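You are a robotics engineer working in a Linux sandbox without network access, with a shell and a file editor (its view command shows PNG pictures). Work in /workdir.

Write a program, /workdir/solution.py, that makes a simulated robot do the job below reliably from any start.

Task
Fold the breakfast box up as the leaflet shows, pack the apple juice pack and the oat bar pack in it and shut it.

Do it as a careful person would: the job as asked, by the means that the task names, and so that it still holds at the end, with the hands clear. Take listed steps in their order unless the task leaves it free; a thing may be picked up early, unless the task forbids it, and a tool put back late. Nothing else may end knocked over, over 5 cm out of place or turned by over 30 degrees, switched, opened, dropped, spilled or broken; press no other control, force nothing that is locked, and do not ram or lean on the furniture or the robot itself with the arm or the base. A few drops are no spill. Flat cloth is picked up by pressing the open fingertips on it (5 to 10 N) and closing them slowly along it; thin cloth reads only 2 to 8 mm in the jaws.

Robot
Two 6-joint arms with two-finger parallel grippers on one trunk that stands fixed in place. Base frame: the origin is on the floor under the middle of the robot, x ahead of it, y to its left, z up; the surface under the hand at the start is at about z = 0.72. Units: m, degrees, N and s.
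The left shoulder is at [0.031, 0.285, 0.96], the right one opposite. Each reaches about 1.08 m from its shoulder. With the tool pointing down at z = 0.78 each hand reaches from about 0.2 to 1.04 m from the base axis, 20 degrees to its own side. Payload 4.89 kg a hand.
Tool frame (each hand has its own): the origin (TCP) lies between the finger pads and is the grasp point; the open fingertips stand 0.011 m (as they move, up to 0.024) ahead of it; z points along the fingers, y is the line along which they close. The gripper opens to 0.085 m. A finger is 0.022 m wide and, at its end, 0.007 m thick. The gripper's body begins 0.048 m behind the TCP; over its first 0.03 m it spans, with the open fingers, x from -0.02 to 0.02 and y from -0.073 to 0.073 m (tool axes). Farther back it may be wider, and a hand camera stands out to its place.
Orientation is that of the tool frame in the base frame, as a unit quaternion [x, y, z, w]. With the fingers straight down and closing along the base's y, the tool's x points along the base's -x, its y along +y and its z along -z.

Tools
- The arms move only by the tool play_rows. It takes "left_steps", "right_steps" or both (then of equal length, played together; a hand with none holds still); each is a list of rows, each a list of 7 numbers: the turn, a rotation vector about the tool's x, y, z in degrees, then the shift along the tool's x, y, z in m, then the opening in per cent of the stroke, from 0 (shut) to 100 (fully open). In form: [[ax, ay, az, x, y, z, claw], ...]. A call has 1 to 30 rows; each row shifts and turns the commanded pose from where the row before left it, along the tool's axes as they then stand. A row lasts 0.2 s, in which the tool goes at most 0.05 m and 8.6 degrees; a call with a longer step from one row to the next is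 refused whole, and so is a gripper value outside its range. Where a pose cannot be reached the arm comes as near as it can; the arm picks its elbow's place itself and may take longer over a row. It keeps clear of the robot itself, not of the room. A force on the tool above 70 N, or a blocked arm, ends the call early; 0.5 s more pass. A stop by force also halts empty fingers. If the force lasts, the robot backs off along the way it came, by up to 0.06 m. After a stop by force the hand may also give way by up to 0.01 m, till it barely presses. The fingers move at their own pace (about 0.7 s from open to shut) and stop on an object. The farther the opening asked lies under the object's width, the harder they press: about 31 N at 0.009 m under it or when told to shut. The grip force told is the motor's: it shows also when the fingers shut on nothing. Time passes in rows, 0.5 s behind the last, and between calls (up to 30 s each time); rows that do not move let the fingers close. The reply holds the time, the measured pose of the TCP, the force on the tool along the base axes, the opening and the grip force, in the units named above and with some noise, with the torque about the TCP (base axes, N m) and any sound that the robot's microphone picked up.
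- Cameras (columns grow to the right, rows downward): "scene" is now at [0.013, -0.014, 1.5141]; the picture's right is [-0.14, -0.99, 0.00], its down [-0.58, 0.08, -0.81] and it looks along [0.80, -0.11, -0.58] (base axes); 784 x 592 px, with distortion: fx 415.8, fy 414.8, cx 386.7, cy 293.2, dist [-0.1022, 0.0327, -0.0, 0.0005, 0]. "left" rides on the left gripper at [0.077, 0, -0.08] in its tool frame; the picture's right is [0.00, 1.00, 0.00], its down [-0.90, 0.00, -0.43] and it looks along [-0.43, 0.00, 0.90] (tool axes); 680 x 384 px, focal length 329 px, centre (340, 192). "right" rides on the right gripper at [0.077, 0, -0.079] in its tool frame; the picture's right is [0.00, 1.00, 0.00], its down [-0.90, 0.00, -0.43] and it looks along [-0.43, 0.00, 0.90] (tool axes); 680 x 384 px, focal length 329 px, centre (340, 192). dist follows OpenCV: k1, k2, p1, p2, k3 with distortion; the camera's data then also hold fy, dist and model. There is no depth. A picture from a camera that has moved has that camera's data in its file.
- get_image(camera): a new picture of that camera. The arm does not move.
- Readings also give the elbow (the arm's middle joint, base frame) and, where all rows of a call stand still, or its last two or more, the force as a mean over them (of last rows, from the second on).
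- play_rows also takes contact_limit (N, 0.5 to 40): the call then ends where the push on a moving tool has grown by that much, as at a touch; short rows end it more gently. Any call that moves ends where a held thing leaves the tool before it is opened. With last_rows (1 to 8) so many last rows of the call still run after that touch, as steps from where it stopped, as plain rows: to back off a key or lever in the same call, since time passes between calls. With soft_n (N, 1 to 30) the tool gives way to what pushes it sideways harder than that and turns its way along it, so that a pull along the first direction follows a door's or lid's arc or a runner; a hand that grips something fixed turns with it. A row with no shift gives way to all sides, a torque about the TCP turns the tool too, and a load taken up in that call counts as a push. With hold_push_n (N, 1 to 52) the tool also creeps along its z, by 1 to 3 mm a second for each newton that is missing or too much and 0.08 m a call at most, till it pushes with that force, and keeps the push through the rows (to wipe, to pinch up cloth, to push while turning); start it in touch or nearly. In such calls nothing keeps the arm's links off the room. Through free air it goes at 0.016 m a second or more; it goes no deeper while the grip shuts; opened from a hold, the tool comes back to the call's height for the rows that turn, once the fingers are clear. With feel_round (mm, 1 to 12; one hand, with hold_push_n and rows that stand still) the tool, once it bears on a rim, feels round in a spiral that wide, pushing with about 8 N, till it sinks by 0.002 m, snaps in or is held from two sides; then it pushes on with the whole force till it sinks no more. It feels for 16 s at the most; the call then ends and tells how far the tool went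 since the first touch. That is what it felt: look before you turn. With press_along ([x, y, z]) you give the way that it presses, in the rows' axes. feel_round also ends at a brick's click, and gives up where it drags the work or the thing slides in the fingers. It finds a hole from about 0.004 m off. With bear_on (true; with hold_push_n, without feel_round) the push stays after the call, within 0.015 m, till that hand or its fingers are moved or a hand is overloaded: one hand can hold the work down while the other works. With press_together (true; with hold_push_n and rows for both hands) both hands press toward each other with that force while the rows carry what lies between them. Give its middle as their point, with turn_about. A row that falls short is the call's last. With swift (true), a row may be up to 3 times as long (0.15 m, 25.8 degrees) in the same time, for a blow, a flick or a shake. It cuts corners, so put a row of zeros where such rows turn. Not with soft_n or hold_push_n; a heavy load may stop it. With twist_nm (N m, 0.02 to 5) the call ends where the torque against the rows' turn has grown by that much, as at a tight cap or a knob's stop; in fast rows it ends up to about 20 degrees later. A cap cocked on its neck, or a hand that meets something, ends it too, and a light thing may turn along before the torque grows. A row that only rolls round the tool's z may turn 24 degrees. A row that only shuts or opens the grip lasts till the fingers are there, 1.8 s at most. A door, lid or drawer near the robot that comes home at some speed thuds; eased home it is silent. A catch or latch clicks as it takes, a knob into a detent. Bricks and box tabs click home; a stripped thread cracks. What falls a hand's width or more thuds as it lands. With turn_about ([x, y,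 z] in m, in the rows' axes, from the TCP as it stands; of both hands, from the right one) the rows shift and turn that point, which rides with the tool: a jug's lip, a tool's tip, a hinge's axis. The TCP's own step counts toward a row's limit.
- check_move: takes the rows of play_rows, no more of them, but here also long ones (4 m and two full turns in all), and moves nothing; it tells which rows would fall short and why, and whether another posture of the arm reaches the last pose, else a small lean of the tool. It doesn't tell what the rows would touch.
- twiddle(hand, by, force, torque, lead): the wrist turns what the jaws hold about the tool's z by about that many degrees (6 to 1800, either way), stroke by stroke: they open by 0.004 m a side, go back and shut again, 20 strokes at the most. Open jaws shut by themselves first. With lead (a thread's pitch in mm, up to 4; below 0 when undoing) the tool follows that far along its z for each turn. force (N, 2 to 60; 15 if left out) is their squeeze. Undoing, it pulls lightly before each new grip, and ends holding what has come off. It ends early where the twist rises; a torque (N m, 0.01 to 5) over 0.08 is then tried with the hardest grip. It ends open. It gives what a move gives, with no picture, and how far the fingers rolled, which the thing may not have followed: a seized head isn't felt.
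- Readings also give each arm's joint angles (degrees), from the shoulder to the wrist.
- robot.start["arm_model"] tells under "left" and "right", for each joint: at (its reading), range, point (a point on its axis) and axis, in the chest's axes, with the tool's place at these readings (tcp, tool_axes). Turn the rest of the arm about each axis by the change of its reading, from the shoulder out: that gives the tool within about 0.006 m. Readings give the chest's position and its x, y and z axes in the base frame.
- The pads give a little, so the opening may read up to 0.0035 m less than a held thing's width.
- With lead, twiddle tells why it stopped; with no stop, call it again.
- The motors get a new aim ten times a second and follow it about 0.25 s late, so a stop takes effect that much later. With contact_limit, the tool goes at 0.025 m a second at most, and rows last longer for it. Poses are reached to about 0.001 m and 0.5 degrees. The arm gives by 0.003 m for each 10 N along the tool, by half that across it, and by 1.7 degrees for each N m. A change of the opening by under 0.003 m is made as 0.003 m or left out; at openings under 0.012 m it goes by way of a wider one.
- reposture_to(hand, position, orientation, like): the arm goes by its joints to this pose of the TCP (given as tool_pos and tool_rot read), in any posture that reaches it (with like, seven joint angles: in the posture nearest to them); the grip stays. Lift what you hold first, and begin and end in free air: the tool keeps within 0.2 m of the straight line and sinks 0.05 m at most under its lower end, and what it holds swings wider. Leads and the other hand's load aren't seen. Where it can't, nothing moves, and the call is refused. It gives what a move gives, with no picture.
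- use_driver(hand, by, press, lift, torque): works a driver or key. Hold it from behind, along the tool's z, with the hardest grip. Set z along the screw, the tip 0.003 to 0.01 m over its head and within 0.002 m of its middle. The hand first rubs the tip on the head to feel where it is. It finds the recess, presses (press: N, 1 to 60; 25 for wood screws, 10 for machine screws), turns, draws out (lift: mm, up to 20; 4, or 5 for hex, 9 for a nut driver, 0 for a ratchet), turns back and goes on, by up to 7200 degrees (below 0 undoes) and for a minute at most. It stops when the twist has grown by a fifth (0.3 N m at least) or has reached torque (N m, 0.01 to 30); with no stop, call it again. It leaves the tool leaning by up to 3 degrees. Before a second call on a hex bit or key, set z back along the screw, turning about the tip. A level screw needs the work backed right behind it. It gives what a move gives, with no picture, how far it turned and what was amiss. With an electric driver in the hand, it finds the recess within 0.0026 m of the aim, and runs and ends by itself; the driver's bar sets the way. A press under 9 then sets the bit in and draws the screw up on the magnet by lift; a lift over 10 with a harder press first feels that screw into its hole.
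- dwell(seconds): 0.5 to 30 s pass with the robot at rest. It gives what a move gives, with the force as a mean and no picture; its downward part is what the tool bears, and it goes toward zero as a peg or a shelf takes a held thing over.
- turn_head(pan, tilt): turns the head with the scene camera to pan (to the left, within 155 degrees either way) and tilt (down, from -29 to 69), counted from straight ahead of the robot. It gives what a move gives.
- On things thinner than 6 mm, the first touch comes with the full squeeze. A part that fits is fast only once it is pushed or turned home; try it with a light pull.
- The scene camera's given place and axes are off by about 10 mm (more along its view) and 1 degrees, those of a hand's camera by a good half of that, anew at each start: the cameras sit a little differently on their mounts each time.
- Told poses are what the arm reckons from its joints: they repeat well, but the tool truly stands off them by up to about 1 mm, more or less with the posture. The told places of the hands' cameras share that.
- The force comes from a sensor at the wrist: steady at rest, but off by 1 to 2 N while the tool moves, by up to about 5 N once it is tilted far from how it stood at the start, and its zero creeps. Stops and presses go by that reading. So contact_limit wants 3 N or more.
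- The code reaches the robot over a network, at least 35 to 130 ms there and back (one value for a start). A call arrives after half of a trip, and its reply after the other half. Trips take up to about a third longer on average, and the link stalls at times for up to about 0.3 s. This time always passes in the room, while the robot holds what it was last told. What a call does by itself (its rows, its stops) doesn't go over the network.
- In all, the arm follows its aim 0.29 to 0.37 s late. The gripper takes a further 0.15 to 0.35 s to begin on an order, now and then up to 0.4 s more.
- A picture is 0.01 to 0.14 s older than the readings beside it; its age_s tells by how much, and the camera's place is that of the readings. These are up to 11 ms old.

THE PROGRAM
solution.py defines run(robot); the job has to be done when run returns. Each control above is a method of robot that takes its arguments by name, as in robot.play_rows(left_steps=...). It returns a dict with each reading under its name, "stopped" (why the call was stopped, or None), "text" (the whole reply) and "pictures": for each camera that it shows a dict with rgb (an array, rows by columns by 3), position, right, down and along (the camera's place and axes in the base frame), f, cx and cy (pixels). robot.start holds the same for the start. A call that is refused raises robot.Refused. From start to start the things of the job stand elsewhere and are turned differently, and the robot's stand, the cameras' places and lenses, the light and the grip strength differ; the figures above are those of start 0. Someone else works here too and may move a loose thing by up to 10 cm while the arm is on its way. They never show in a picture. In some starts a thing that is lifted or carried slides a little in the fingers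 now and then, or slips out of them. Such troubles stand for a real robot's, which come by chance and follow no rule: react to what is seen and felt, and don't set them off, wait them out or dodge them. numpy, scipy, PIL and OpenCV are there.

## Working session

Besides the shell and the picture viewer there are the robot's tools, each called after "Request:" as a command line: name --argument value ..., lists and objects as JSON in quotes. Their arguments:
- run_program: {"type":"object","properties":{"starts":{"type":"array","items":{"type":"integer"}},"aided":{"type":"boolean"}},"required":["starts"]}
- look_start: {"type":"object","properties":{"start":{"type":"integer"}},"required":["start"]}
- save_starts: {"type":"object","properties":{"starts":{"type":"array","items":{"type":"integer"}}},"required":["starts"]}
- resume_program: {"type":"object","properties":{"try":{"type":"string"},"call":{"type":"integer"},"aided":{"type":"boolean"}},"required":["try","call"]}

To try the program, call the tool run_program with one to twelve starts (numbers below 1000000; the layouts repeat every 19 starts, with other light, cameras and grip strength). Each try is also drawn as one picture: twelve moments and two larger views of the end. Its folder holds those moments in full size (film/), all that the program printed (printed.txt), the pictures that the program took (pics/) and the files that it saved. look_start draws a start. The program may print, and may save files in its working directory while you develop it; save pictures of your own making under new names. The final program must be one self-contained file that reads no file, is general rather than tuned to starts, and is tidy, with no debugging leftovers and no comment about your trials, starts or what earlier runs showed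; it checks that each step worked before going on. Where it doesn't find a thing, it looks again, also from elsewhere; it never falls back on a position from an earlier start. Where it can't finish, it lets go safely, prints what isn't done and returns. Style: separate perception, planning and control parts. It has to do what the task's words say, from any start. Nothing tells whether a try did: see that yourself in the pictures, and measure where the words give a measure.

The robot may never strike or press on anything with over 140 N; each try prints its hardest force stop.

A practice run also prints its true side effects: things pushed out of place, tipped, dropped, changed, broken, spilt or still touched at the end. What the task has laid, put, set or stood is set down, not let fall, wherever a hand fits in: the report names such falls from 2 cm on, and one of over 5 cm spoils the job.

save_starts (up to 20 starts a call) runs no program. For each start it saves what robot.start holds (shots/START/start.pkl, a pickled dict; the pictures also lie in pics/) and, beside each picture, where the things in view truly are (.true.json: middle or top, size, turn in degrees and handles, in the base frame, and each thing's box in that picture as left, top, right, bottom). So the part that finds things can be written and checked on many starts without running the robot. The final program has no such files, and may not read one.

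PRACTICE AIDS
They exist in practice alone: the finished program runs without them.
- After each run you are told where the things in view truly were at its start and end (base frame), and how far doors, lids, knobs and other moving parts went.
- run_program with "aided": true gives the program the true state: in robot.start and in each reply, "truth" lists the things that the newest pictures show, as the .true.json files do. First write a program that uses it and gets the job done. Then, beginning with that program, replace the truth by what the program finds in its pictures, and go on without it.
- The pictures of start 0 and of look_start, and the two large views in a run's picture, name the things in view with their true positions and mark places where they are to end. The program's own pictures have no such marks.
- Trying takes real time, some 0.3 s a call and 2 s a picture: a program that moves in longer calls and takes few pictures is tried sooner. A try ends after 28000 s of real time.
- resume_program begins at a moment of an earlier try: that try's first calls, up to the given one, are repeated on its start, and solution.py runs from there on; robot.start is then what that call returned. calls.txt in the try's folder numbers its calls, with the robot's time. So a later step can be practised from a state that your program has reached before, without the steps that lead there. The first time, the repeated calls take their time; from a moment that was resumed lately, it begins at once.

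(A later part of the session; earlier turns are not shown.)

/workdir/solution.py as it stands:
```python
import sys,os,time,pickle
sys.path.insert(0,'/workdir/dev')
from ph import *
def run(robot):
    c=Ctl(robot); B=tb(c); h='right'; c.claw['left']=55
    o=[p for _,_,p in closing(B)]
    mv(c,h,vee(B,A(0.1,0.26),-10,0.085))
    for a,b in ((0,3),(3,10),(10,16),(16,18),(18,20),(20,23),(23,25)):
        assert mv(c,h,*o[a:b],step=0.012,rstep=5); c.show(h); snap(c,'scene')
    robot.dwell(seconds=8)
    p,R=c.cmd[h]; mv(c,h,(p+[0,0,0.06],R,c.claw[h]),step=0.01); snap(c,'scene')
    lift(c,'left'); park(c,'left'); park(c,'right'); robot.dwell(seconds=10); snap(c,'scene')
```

View /workdir/tmp/tops.png

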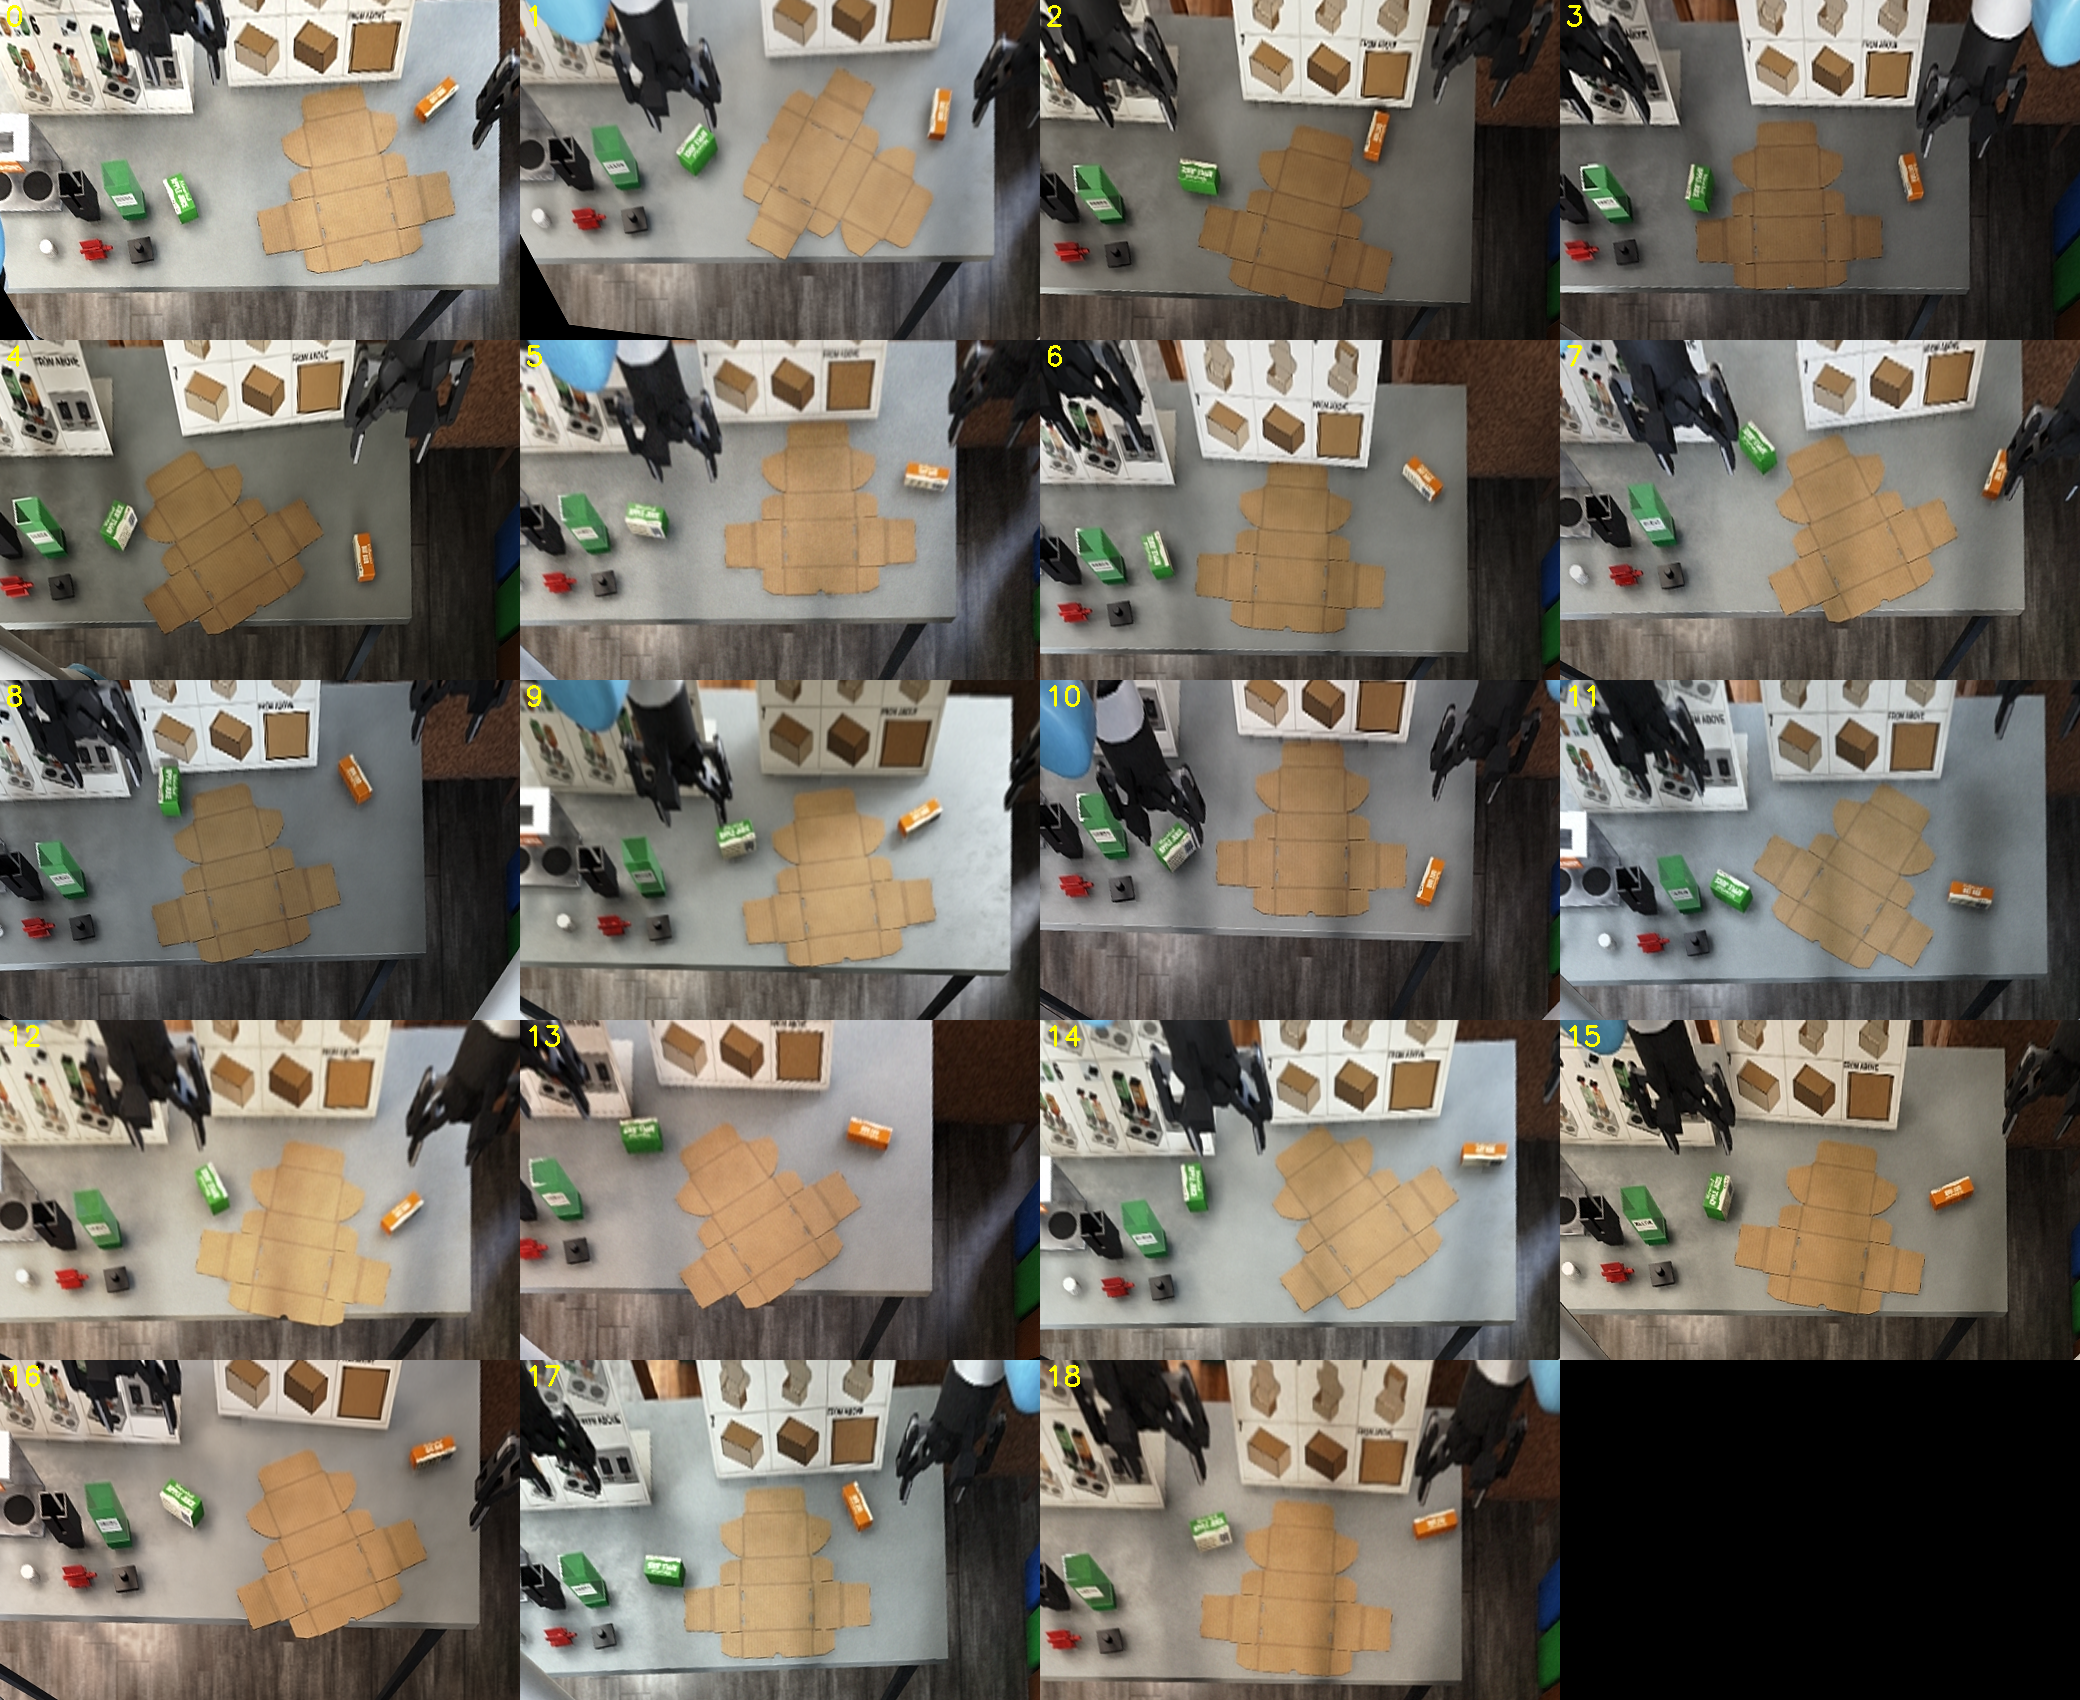

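```bash
cd /workdir; cat shots/0/pics/000_scene.true.json | python3 -c "
import json,sys
d=json.load(sys.stdin)
for t in d['things']: print(json.dumps(t)[:330])
"; cat shots/0/pics/000_scene.json; cat runs/049_start17/calls.txt | tail -5 | cut -c1-200; for r in 031 042 043 046 047 048; do echo == $r; tail -n +4 runs/${r}_start17/solution.py; done
```

```text
{"name": "breakfast box", "centre": [0.676, -0.177, 0.721], "size": [0.186, 0.118, 0.003], "yaw": -78.0, "tilt": 0, "foot_top_z": [0.72, 0.723], "box": [376, 369, 467, 427]}
{"name": "apple juice pack", "centre": [0.702, 0.247, 0.736], "size": [0.088, 0.047, 0.032], "yaw": -157.0, "tilt": 0, "foot_top_z": [0.72, 0.752], "box": [224, 383, 256, 425]}
{"name": "breakfast box inside", "top": [0.68, -0.176, 0.723], "size": [0.142, 0.091], "yaw": -78.0}
{"name": "oat bar pack", "centre": [0.939, -0.37, 0.729], "size": [0.104, 0.038, 0.018], "yaw": -48.0, "tilt": 0, "foot_top_z": [0.72, 0.738], "box": [451, 305, 481, 330]}
{"name": "breakfast box right front ear", "centre": [0.609, -0.309, 0.721], "handles": [[0.617, -0.328, 0.721]], "moves": "turns", "axis": [-0.98, -0.2, 0.0], "pivot": [0.601, -0.284, 0.721], "now": -0.0, "shut_open": [90.0, 0.0], "box": [466, 398, 497, 426]}
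{"name": "breakfast box left inner wall", "centre": [0.635, 0.022, 0.721], "handles": [[0.63, 0.048, 0.721]], "moves": "turns", "axis": [0.98, 0.2, 0.0], "pivot": [0.642, -0.011, 0.721], "now": 0.0, "shut_open": [90.0, 0.0], "box": [318, 398, 360, 444]}
{"name": "green hopper", "centre": [0.69, 0.365, 0.767], "size": [0.056, 0.056, 0.095], "yaw": -83.0, "tilt": 0, "foot_top_z": [0.72, 0.815], "box": [162, 377, 203, 427]}
{"name": "breakfast box right outer wall", "centre": [0.701, -0.302, 0.721], "moves": "turns", "axis": [-0.98, -0.2, 0.0], "pivot": [0.694, -0.268, 0.721], "now": -0.0, "shut_open": [90.0, 0.0], "box": [445, 362, 493, 404]}
{"name": "breakfast box right wall top", "centre": [0.709, -0.339, 0.721], "moves": "turns", "axis": [-0.98, -0.2, 0.0], "pivot": [0.708, -0.336, 0.721], "now": 0.0, "shut_open": [90.0, 0.0], "box": [469, 363, 494, 395]}
{"name": "breakfast box front wall", "centre": [0.584, -0.195, 0.721], "moves": "turns", "axis": [-0.2, 0.98, 0.0], "pivot": [0.618, -0.188, 0.721], "now": 0.0, "shut_open": [90.0, 0.0], "box": [394, 404, 481, 452]}
{"name": "breakfast box left wall top", "centre": [0.643, -0.014, 0.721], "moves": "turns", "axis": [0.98, 0.2, 0.0], "pivot": [0.643, -0.018, 0.721], "now": 0.0, "shut_open": [90.0, 0.0], "box": [346, 397, 362, 436]}
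{"name": "breakfast box right inner wall", "centre": [0.716, -0.376, 0.721], "handles": [[0.722, -0.401, 0.721]], "moves": "turns", "axis": [-0.98, -0.2, 0.0], "pivot": [0.71, -0.342, 0.721], "now": 0.0, "shut_open": [90.0, 0.0], "box": [471, 356, 517, 394]}
{"name": "breakfast box left outer wall", "centre": [0.65, -0.051, 0.721], "moves": "turns", "axis": [0.98, 0.2, 0.0], "pivot": [0.657, -0.085, 0.721], "now": -0.0, "shut_open": [90.0, 0.0], "box": [348, 388, 392, 437]}
{"name": "hopper lid", "centre": [0.585, 0.35, 0.733], "size": [0.056, 0.056, 0.026], "yaw": -80.0, "tilt": 0, "foot_top_z": [0.72, 0.745], "box": [171, 438, 200, 469]}
{"name": "breakfast box left back ear", "centre": [0.743, -0.044, 0.721], "handles": [[0.735, -0.025, 0.721]], "moves": "turns", "axis": [0.98, 0.2, 0.0], "pivot": [0.75, -0.07, 0.721], "now": 0.0, "shut_open": [90.0, 0.0], "box": [350, 369, 376, 393]}
{"name": "breakfast box left lid wing", "centre": [0.836, -0.034, 0.721], "handles": [[0.842, -0.006, 0.721]], "moves": "turns", "axis": [0.98, 0.2, 0.0], "pivot": [0.839, -0.06, 0.721], "now": 0.0, "shut_open": [90.0, 0.0], "box": [340, 341, 371, 368]}
{"position": [0.013, -0.014, 1.5141], "right": [-0.14, -0.9902, 0.0], "down": [-0.5769, 0.0816, -0.8127], "along": [0.8047, -0.1138, -0.5826], "f": 415.8, "cx": 386.7, "cy": 293.2, "fy": 414.8, "dist": [-0.1022, 0.0327, -0.0, 0.0005, 0], "model": "radial", "age_s": 0.053}260 481.4 s play_rows
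261 485.3 s play_rows
262 489.2 s play_rows
263 499.8 s dwell
264 500.0 s get_image
== 031
def run(robot):
    c=Ctl(robot)
    B=tb(c)
    lift(c,'left',0.03); mv(c,'left',P(B,[-0.02,0,0.04],D,60))
    shove(c,B,Box((0.481,0),-90),'left',(-0.02,0),D,60); press(c,'left',25); B=tb(c)
    ears(c,B,1); B=tb(c)
    lift(c,'left',0.09); mv(c,'left',P(B,[-0.03,0,0.09],HS(1),25)); holdat(c,B,'left',(-0.04,0.003),HS(1),25); B=tb(c)
    side(c,B,1)
    mv(c,'right',*[rollpose(B,1,b) for b in (167,172,177)],step=0.01,still=2); c.show('right'); tshow(c.last)
    p,R=c.cmd['right']; mv(c,'right',(p,R,0),still=5); c.show('right'); snap(c,'right')
    mv(c,'right',(p,R,30),still=5); mv(c,'right',(p+[0,0,0.09],R,36)); snap(c,'scene','right')
== 042
def run(robot):
    c=Ctl(robot); c.claw['left']=25; B=tb(c); s=-1
    lift(c,'left',0.08)
    mv(c,'left',P(B,[-0.2,-0.02,0.13],earR(-1,30),0))
    mv(c,'right',P(B,[0.02,0,0.11],D,60))
    holdat(c,B,'right',(0.02,0),D,60); B=tb(c)
    ears(c,B,s,153); B=tb(c)
    nudge(c,B,s,1); nudge(c,B,s,-1)
    lift(c,'right'); holdat(c,B,'right',(0.04,0.003),HS(-1),25); B=tb(c)
    raise_(c,B,s); roll(c,B,s)
    lift(c,'right',0.12); snap(c,'scene')
== 043
def run(robot):
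    c=Ctl(robot); B=tb(c)
    park(c,'left')
    mv(c,'right',P(B,[0.0,0,0.11],D,60),P(B,[0.0,0,0.03],D,60))
    G=Box((0.58,0),-90); shove(c,B,G,'right',(0,0),D,60,1.03); lift(c,'right',0.12); B=tb(c)
    park(c,'right')
    R=packin(c,B,'right','oat bar pack',0.004,0.014)
    mv(c,'right',P(B,[0,0,0.035],R,0),still=3)
    mv(c,'right',P(B,[0,-0.026,0.035],R,0),P(B,[0,-0.026,0.012],R,0),P(B,[0,0.005,0.012],R,0),P(B,[0,0.0,0.012],R,0),P(B,[0,0,0.11],R,0),step=0.01); snap(c,'right')
    park(c,'right'); B=tb(c)
    packin(c,B,'left','apple juice pack',-0.015,0.011,4)
    lift(c,'left',0.12); snap(c,'left'); park(c,'left'); snap(c,'scene')
== 046
def run(robot):
    c=Ctl(robot); B=tb(c); h='right'
    packin(c,B,h,'oat bar pack',0.002,0.011); B=pk(c,B,h)
    R=rx(8)@D
    mv(c,h,P(B,[0,-0.033,0.09],R,0),P(B,[0,-0.033,0.009],R,0),step=0.03); c.show(h); pk(c,B,h)
    mv(c,h,P(B,[0,0.006,0.009],R,0),step=0.005); c.show(h); B=pk(c,B,h)
    mv(c,h,P(B,[0,-0.005,0.012],R,0),P(B,[0,-0.02,0.11],R,0)); park(c,h)
    B=pk(c,B,'scene'); h='left'
    packin(c,B,h,'apple juice pack',-0.013,0.012,-5); B=pk(c,B,h)
    mv(c,h,P(B,[0,-0.03,0.12],B.R.T@c.cmd[h][1],60)); B=pk(c,B,h); park(c,h); pk(c,B,'scene')
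== 047
def run(robot):
    c=Ctl(robot); B=tb(c)
    wing(c,B,1,-33); B=tb(c)
    wing(c,B,-1,-33)
== 048
def run(robot):
    c=Ctl(robot); B=tb(c); h='right'
    B=flap(c,B,-32.5)
    o=[p for _,_,p in closing(B)]
    mv(c,h,vee(B,A(0.1,0.26),-10,0.085))
    for a,b in ((0,3),(3,10),(10,16),(16,18),(18,20),(20,23),(23,25)):
        mv(c,h,*o[a:b],step=0.012,rstep=5); c.show(h); snap(c,'scene')
    robot.dwell(seconds=8)
    p,R=c.cmd[h]; mv(c,h,(p+[0,0,0.06],R,c.claw[h]),step=0.01); snap(c,'scene')
    lift(c,'left'); park(c,'left'); park(c,'right'); robot.dwell(seconds=10); snap(c,'scene')
```

View /workdir/tmp/leaf.png

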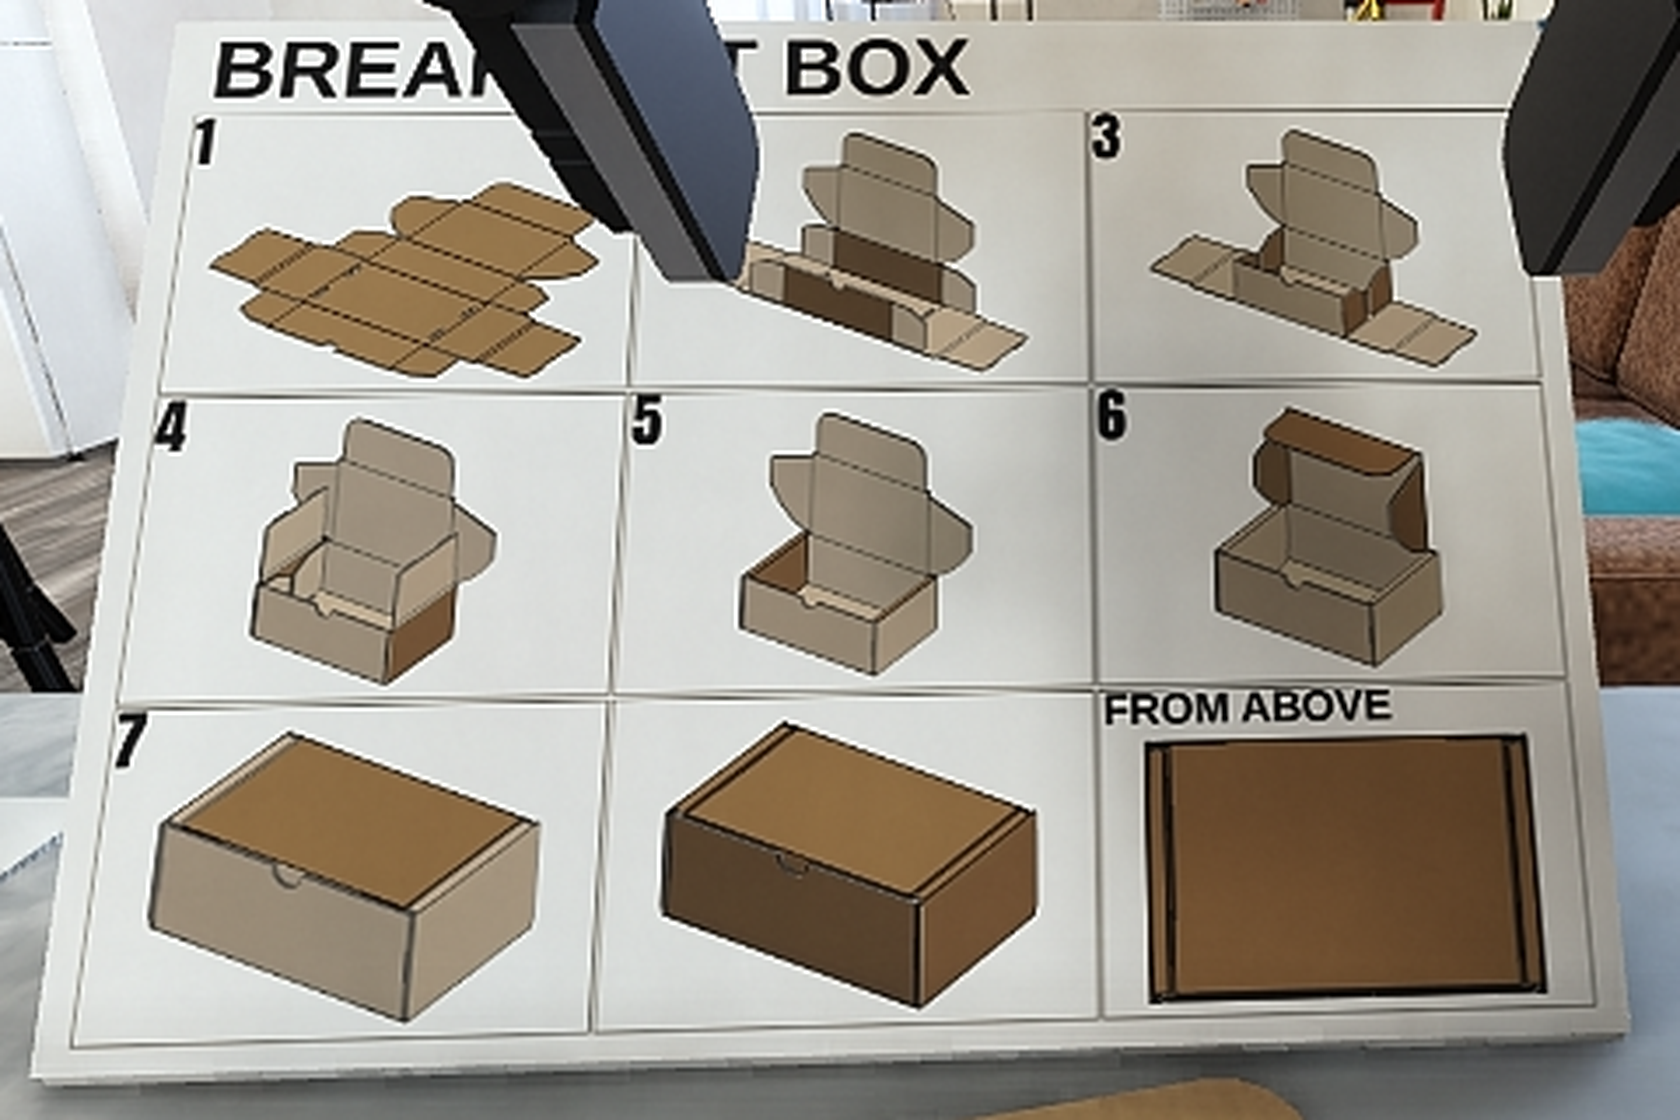

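```bash
cd /workdir; cat dev/model.py; cat dev/t3.py
```

```text
import numpy as np, pickle, cv2
from scipy.spatial.transform import Rotation as Rot
from lib import *
S17=pickle.load(open('/workdir/shots/17/start.pkl','rb'))
AM=S17['arm_model']; CH=A(0,0,0.96)
def fk(h,q):
    m=AM[h]; R=np.eye(3); t=np.zeros(3); pts=[]; axs=[]
    for i in range(7):
        p=A(*m['point'][i]); a=A(*m['axis'][i])
        pts.append(R@p+t+CH); axs.append(R@a)
        if i==2: continue
        Q=Rot.from_rotvec(a/np.linalg.norm(a)*np.radians(q[i]-m['at'][i])).as_matrix()
        t=t+R@(p-Q@p); R=R@Q
    return R@A(*m['tcp'])+t+CH, R@np.array(m['tool_axes']).T, np.array(pts), np.array(axs)
def ik(h,p,R,q):
    q=np.array(q,float); rng=np.array(AM[h]['range'])
    for it in range(60):
        P,Q,pts,axs=fk(h,q)
        e=np.r_[p-P,0.3*Rot.from_matrix(R@Q.T).as_rotvec()]
        if np.linalg.norm(e)<1e-4: break
        J=np.vstack([np.cross(axs,P-pts).T,0.3*axs.T])
        d=J.T@np.linalg.solve(J@J.T+1e-4*np.eye(6),e)
        d*=min(1,0.2/np.abs(d).max())
        q=np.clip(q+np.degrees(d),rng[:,0],rng[:,1])
    return q,np.linalg.norm(e)
def mir(P): return [(-x,y) for x,y in P][::-1]
EAR=[(90,62),(140,62),(144,65.5),(144,109.5),(119,123.3),(90,125.3)]
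WING=[(82,130),(92,131.5),(102,135),(112,142),(122,152),(133,167),(142.5,181),(142.5,214),(82,235)]
rect=lambda a,b,c,d:[(a,c),(b,c),(b,d),(a,d)]
PAN={'floor':(None,None,None,rect(-93.2,93.2,-59,59)),
 'fw':('floor',(0,-59),(-1,0),rect(-90,90,-127.3,-59)),
 'bw':('floor',(0,59),(1,0),rect(-90,90,59,128)),
 'l':('bw',(0,128),(1,0),rect(-82,82,128,242.5)),
 'tf':('l',(0,242.5),(1,0),[(-78,242.5),(78,242.5),(78,290),(66,304),(-66,304),(-78,290)])}
for s,n in ((1,'r'),(-1,'l')):
    m=(lambda P:P) if s>0 else mir
    PAN[n+'fe']=('fw',(89.9*s,0),(0,-s),m([(x,-y) for x,y in EAR]))
    PAN[n+'be']=('bw',(89.9*s,0),(0,-s),m(EAR))
    PAN[n+'ow']=('floor',(93.2*s,0),(0,-s),m(rect(93.2,162.3,-60.2,60.2)))
    PAN[n+'wt']=(n+'ow',(162.3*s,0),(0,-s),m(rect(162.3,169.1,-57,57)))
    PAN[n+'iw']=(n+'wt',(169.1*s,0),(0,-s),m([(169.1,-56.5),(234,-53),(234,53),(169.1,56.5)]))
    PAN[n+'lw']=('l',(82*s,0),(0,-s),m(WING))
def frames(ang):
    F={}
    for k,(par,piv,ax,_) in PAN.items():
        if par is None: F[k]=(np.eye(3),A(0,0,0.0015)); continue
        R,t=F[par]; Q=Rot.from_rotvec(A(*ax,0)*np.radians(ang.get(k,0))).as_matrix(); p=A(*piv,0)/1000
        F[k]=(R@Q,t+R@(p-Q@p))
    return F
def cbox(x,y,z,d=3):
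    g=[np.linspace(a,b,max(2,int(abs(b-a)/d)+1)) for a,b in (x,y,z)]
    P=np.stack(np.meshgrid(*g,indexing='ij'),-1); m=np.ones(P.shape[:3],bool); m[1:-1,1:-1,1:-1]=False
    return P[m]
def tip(claw): w=claw/100; return 0.0237-0.013*w**2.5
def cyl(c,a,r,l0,l1,d=10):
    a=A(*a); u=np.cross(a,[0.3,0.5,0.8]); u/=np.linalg.norm(u); v=np.cross(a,u)
    th=np.linspace(0,2*np.pi,int(6.3*r/d)); L=np.linspace(l0,l1,int(abs(l1-l0)/d)+2)
    return (A(*c)+L[:,None,None]*a+r*(np.cos(th)[:,None]*u+np.sin(th)[:,None]*v)).reshape(-1,3)
def gripper(claw):
    w=85*claw/100/2; T=tip(claw)*1000; out=62+11*claw/100; P={}
    for s,n in ((1,'+'),(-1,'-')):
        P['pad'+n]=cbox((-11,11),(s*w,s*(w+6.5)),(T-37.5,T),2)
        P['fing'+n]=cbox((-9,9),(s*(w+6.5),s*(w+13)),(T-45,T-6.5))
        L=[]
        for t in np.linspace(0,1,12):
            z=(T-43)*(1-t)-65*t; y=(w+15)*(1-t)+out*t; yi=(w+1)*(1-t)+10*t
            xx=13.5 if z>-35 else 17.5 if z>-60 else 20
            L.append(cbox((-xx,xx),(s*yi,s*y),(z,z-0.1),5))
        P['link'+n]=np.vstack(L)
    P['palm']=np.vstack([cbox((-20,20),(-out,out),(-85,-65),6),cbox((-20,20),(-35,35),(-103,-50),6),cyl((0,0,0),(0,0,1),37.5,-200,-103)])
    P['cam']=np.vstack([cbox((65,98),(-16,16),(-117,-85),6),cbox((37,65),(-12,12),(-125,-110),6),cbox((-55,-35),(-18,18),(-122,-85),6)])
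    P['wrist']=cyl((0,0,0),(0,0,1),42,-300,-200)
    return {k:v/1000 for k,v in P.items()}
def pdist(P,poly):
    a=np.array(poly,float)/1000; b=np.roll(a,-1,0); d=b-a; q=P[:,None,:2]-a
    t=np.clip((q*d).sum(-1)/(d*d).sum(-1),0,1); D=np.linalg.norm(q-t[...,None]*d,axis=-1).min(1)
    cr=d[:,0]*q[...,1]-d[:,1]*q[...,0]; ins=(cr>=0).all(1)|(cr<=0).all(1)
    return np.hypot(np.where(ins,0,D),np.maximum(abs(P[:,2])-0.0015,0))
def clear(ang,p,R,claw,lim=8,edge=-0.038):
    F=frames(ang); out=[]
    for g,P in gripper(claw).items():
        W=P@R.T+p
        for k,(Q,t) in F.items():
            d=pdist((W-t)@Q,PAN[k][3]).min()*1000
            if d<lim: out.append((round(d),g,k))
        d=np.hypot(np.maximum(W[:,2],0),np.maximum(edge-W[:,1],0)).min()*1000
        if d<lim: out.append((round(d),g,'table'))
    return ' '.join(f'{g}/{k}:{d}' for d,g,k in sorted(out))
def draw(ang,hands,views=((0,0),(90,0),(0,90),(35,30)),sc=900,size=400,c=(0.03,0.04,0.09)):
    F=frames(ang); ims=[]
    for az,el in views:
        V=rx(el)@rz(-az); im=np.full((size,size,3),255,np.uint8); items=[]
        pr=lambda P:((np.atleast_2d(P)-c)@V.T)
        px=lambda P:np.c_[size/2+P[:,0]*sc,size/2-P[:,2]*sc].astype(np.int32)
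        cv2.polylines(im,[px(pr(np.array([(-.3,-.038,0),(.3,-.038,0),(.3,.35,0),(-.3,.35,0)])))],True,(150,150,150))
        for k,(Q,t) in F.items():
            P=pr(np.c_[np.array(PAN[k][3])/1000,np.zeros(len(PAN[k][3]))]@Q.T+t); o=im.copy()
            cv2.fillPoly(o,[px(P)],(120,180,220)); im=cv2.addWeighted(im,.7,o,.3,0); cv2.polylines(im,[px(P)],True,(0,60,120))
        for (p,R,claw),col in zip(hands,((200,0,0),(0,0,200))):
            for u,v in px(pr(np.vstack(list(gripper(claw).values()))@R.T+p)):
                if 0<=u<size and 0<=v<size: im[v,u]=col
        ims.append(im)
    return np.hstack(ims)
def at(pt,R,claw=0,tool=None):
    return A(*pt)-R@A(*(tool if tool is not None else (0,0,tip(claw)))),R,claw
def reach(h,poses,B,q=None):
    q=AM[h]['at'] if q is None else q; p0,R0,_,_=fk(h,q); res=[]
    for p,R,_ in poses:
        p=B.o+B.R@p; R=B.R@R; w=Rot.from_matrix(R0.T@R).as_rotvec(); n=int(np.linalg.norm(w)/0.2+np.linalg.norm(p-p0)/0.08)+1; worst=0
        for t in np.arange(1,n+1)/n:
            q,e=ik(h,p0+(p-p0)*t,R0@Rot.from_rotvec(w*t).as_matrix(),q); worst=max(worst,e)
        p0,R0=p,R; res.append((q.copy(),worst))
    return res
if __name__=='__main__':
    print(AM['left']['point'],AM['left']['range'])
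    s=pickle.load(open('/workdir/shots/13/start.pkl','rb'))
    for h in ('left','right'):
        p,R,pts,ax=fk(h,s[h+'_joint angles']); print(p,s[h+'_tool_pos'],R.round(2).tolist(),pts[3],s[h+'_elbow'])
    q,e=ik('right',A(0.885,-0.0036,0.8236),rz(-90)@ori([0,0,-1],[0,-1,0]),AM['right']['at']); print(q,e)
from scipy.spatial import cKDTree
def hh(a,b):
    X=np.vstack(list(gripper(a[2]).values()))@a[1].T+a[0]; Y=np.vstack(list(gripper(b[2]).values()))@b[1].T+b[0]
    return round(cKDTree(X).query(Y)[0].min()*1000)
def review(items,B=Box((0.487,0),-90),pic=True,**kw):
    ims=[]
    for ang,L,R in items:
        print(ang,'\n   L',clear(ang,*L,lim=6),'\n   R',clear(ang,*R,lim=6),'| hh',hh(L,R))
        if pic: ims.append(draw(ang,[L,R],**kw))
    for k,h in ((1,'left'),(2,'right')):
        for x in (0.487,0.60):
            r=reach(h,[i[k] for i in items],Box((x,0),-90))
            print(h,x,' '.join(('!' if e>1e-3 else '')+str(q[[0,1,3,4,5,6]].round().astype(int).tolist()).replace(' ','') for q,e in r))
    if pic: cv2.imwrite('/workdir/tmp/a.png',np.vstack(ims))
from model import *
from ph import *
I=Box((0,0),0); I.o=A(0,0,0)
g={'bw':90,'l':-33,'fw':89,'rfe':90,'rbe':90,'lfe':90,'lbe':90,'row':90,'rwt':90,'riw':88,'low':90,'lwt':90,'liw':88}
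def rev(items):
    for ang,L,R in items:
        G={**g,**ang}; print(ang,'\n   L',clear(G,*L,lim=7,edge=-1),'\n   R',clear(G,*R,lim=7,edge=-1),'| hh',hh(L,R))
    for k,h in ((1,'left'),(2,'right')):
        for x in (0.57,0.66):
            r=reach(h,[i[k] for i in items],Box((x,0),-90))
            print(h,x,' '.join(('!' if e>1e-3 else '')+str(q[[0,1,3,4,5,6]].round().astype(int).tolist()).replace(' ','') for q,e in r))
if __name__=='__main__':
  it=[({'rlw':max(t,0)},lidpinch(I,-1,-33,3),wingpose(I,1,-33,t)) for t in (-30,0,45,90,130,160)]
  it+=[({'rlw':90,'llw':max(t,0)},wingpose(I,-1,-33,t),lidpinch(I,1,-33,3)) for t in (0,160)]
  it+=[({'rlw':90,'llw':90,'tf':t},rimpose(I,-1),flappinch(I,1,-33,t,3)) for t in (0,45,80,95)]
  rev(it)
  cv2.imwrite('/workdir/tmp/a.png',np.vstack([draw({**g,**a},[L,R],c=(0,0.04,0.16),sc=700) for a,L,R in (it[1],it[5],it[-1])]))
```

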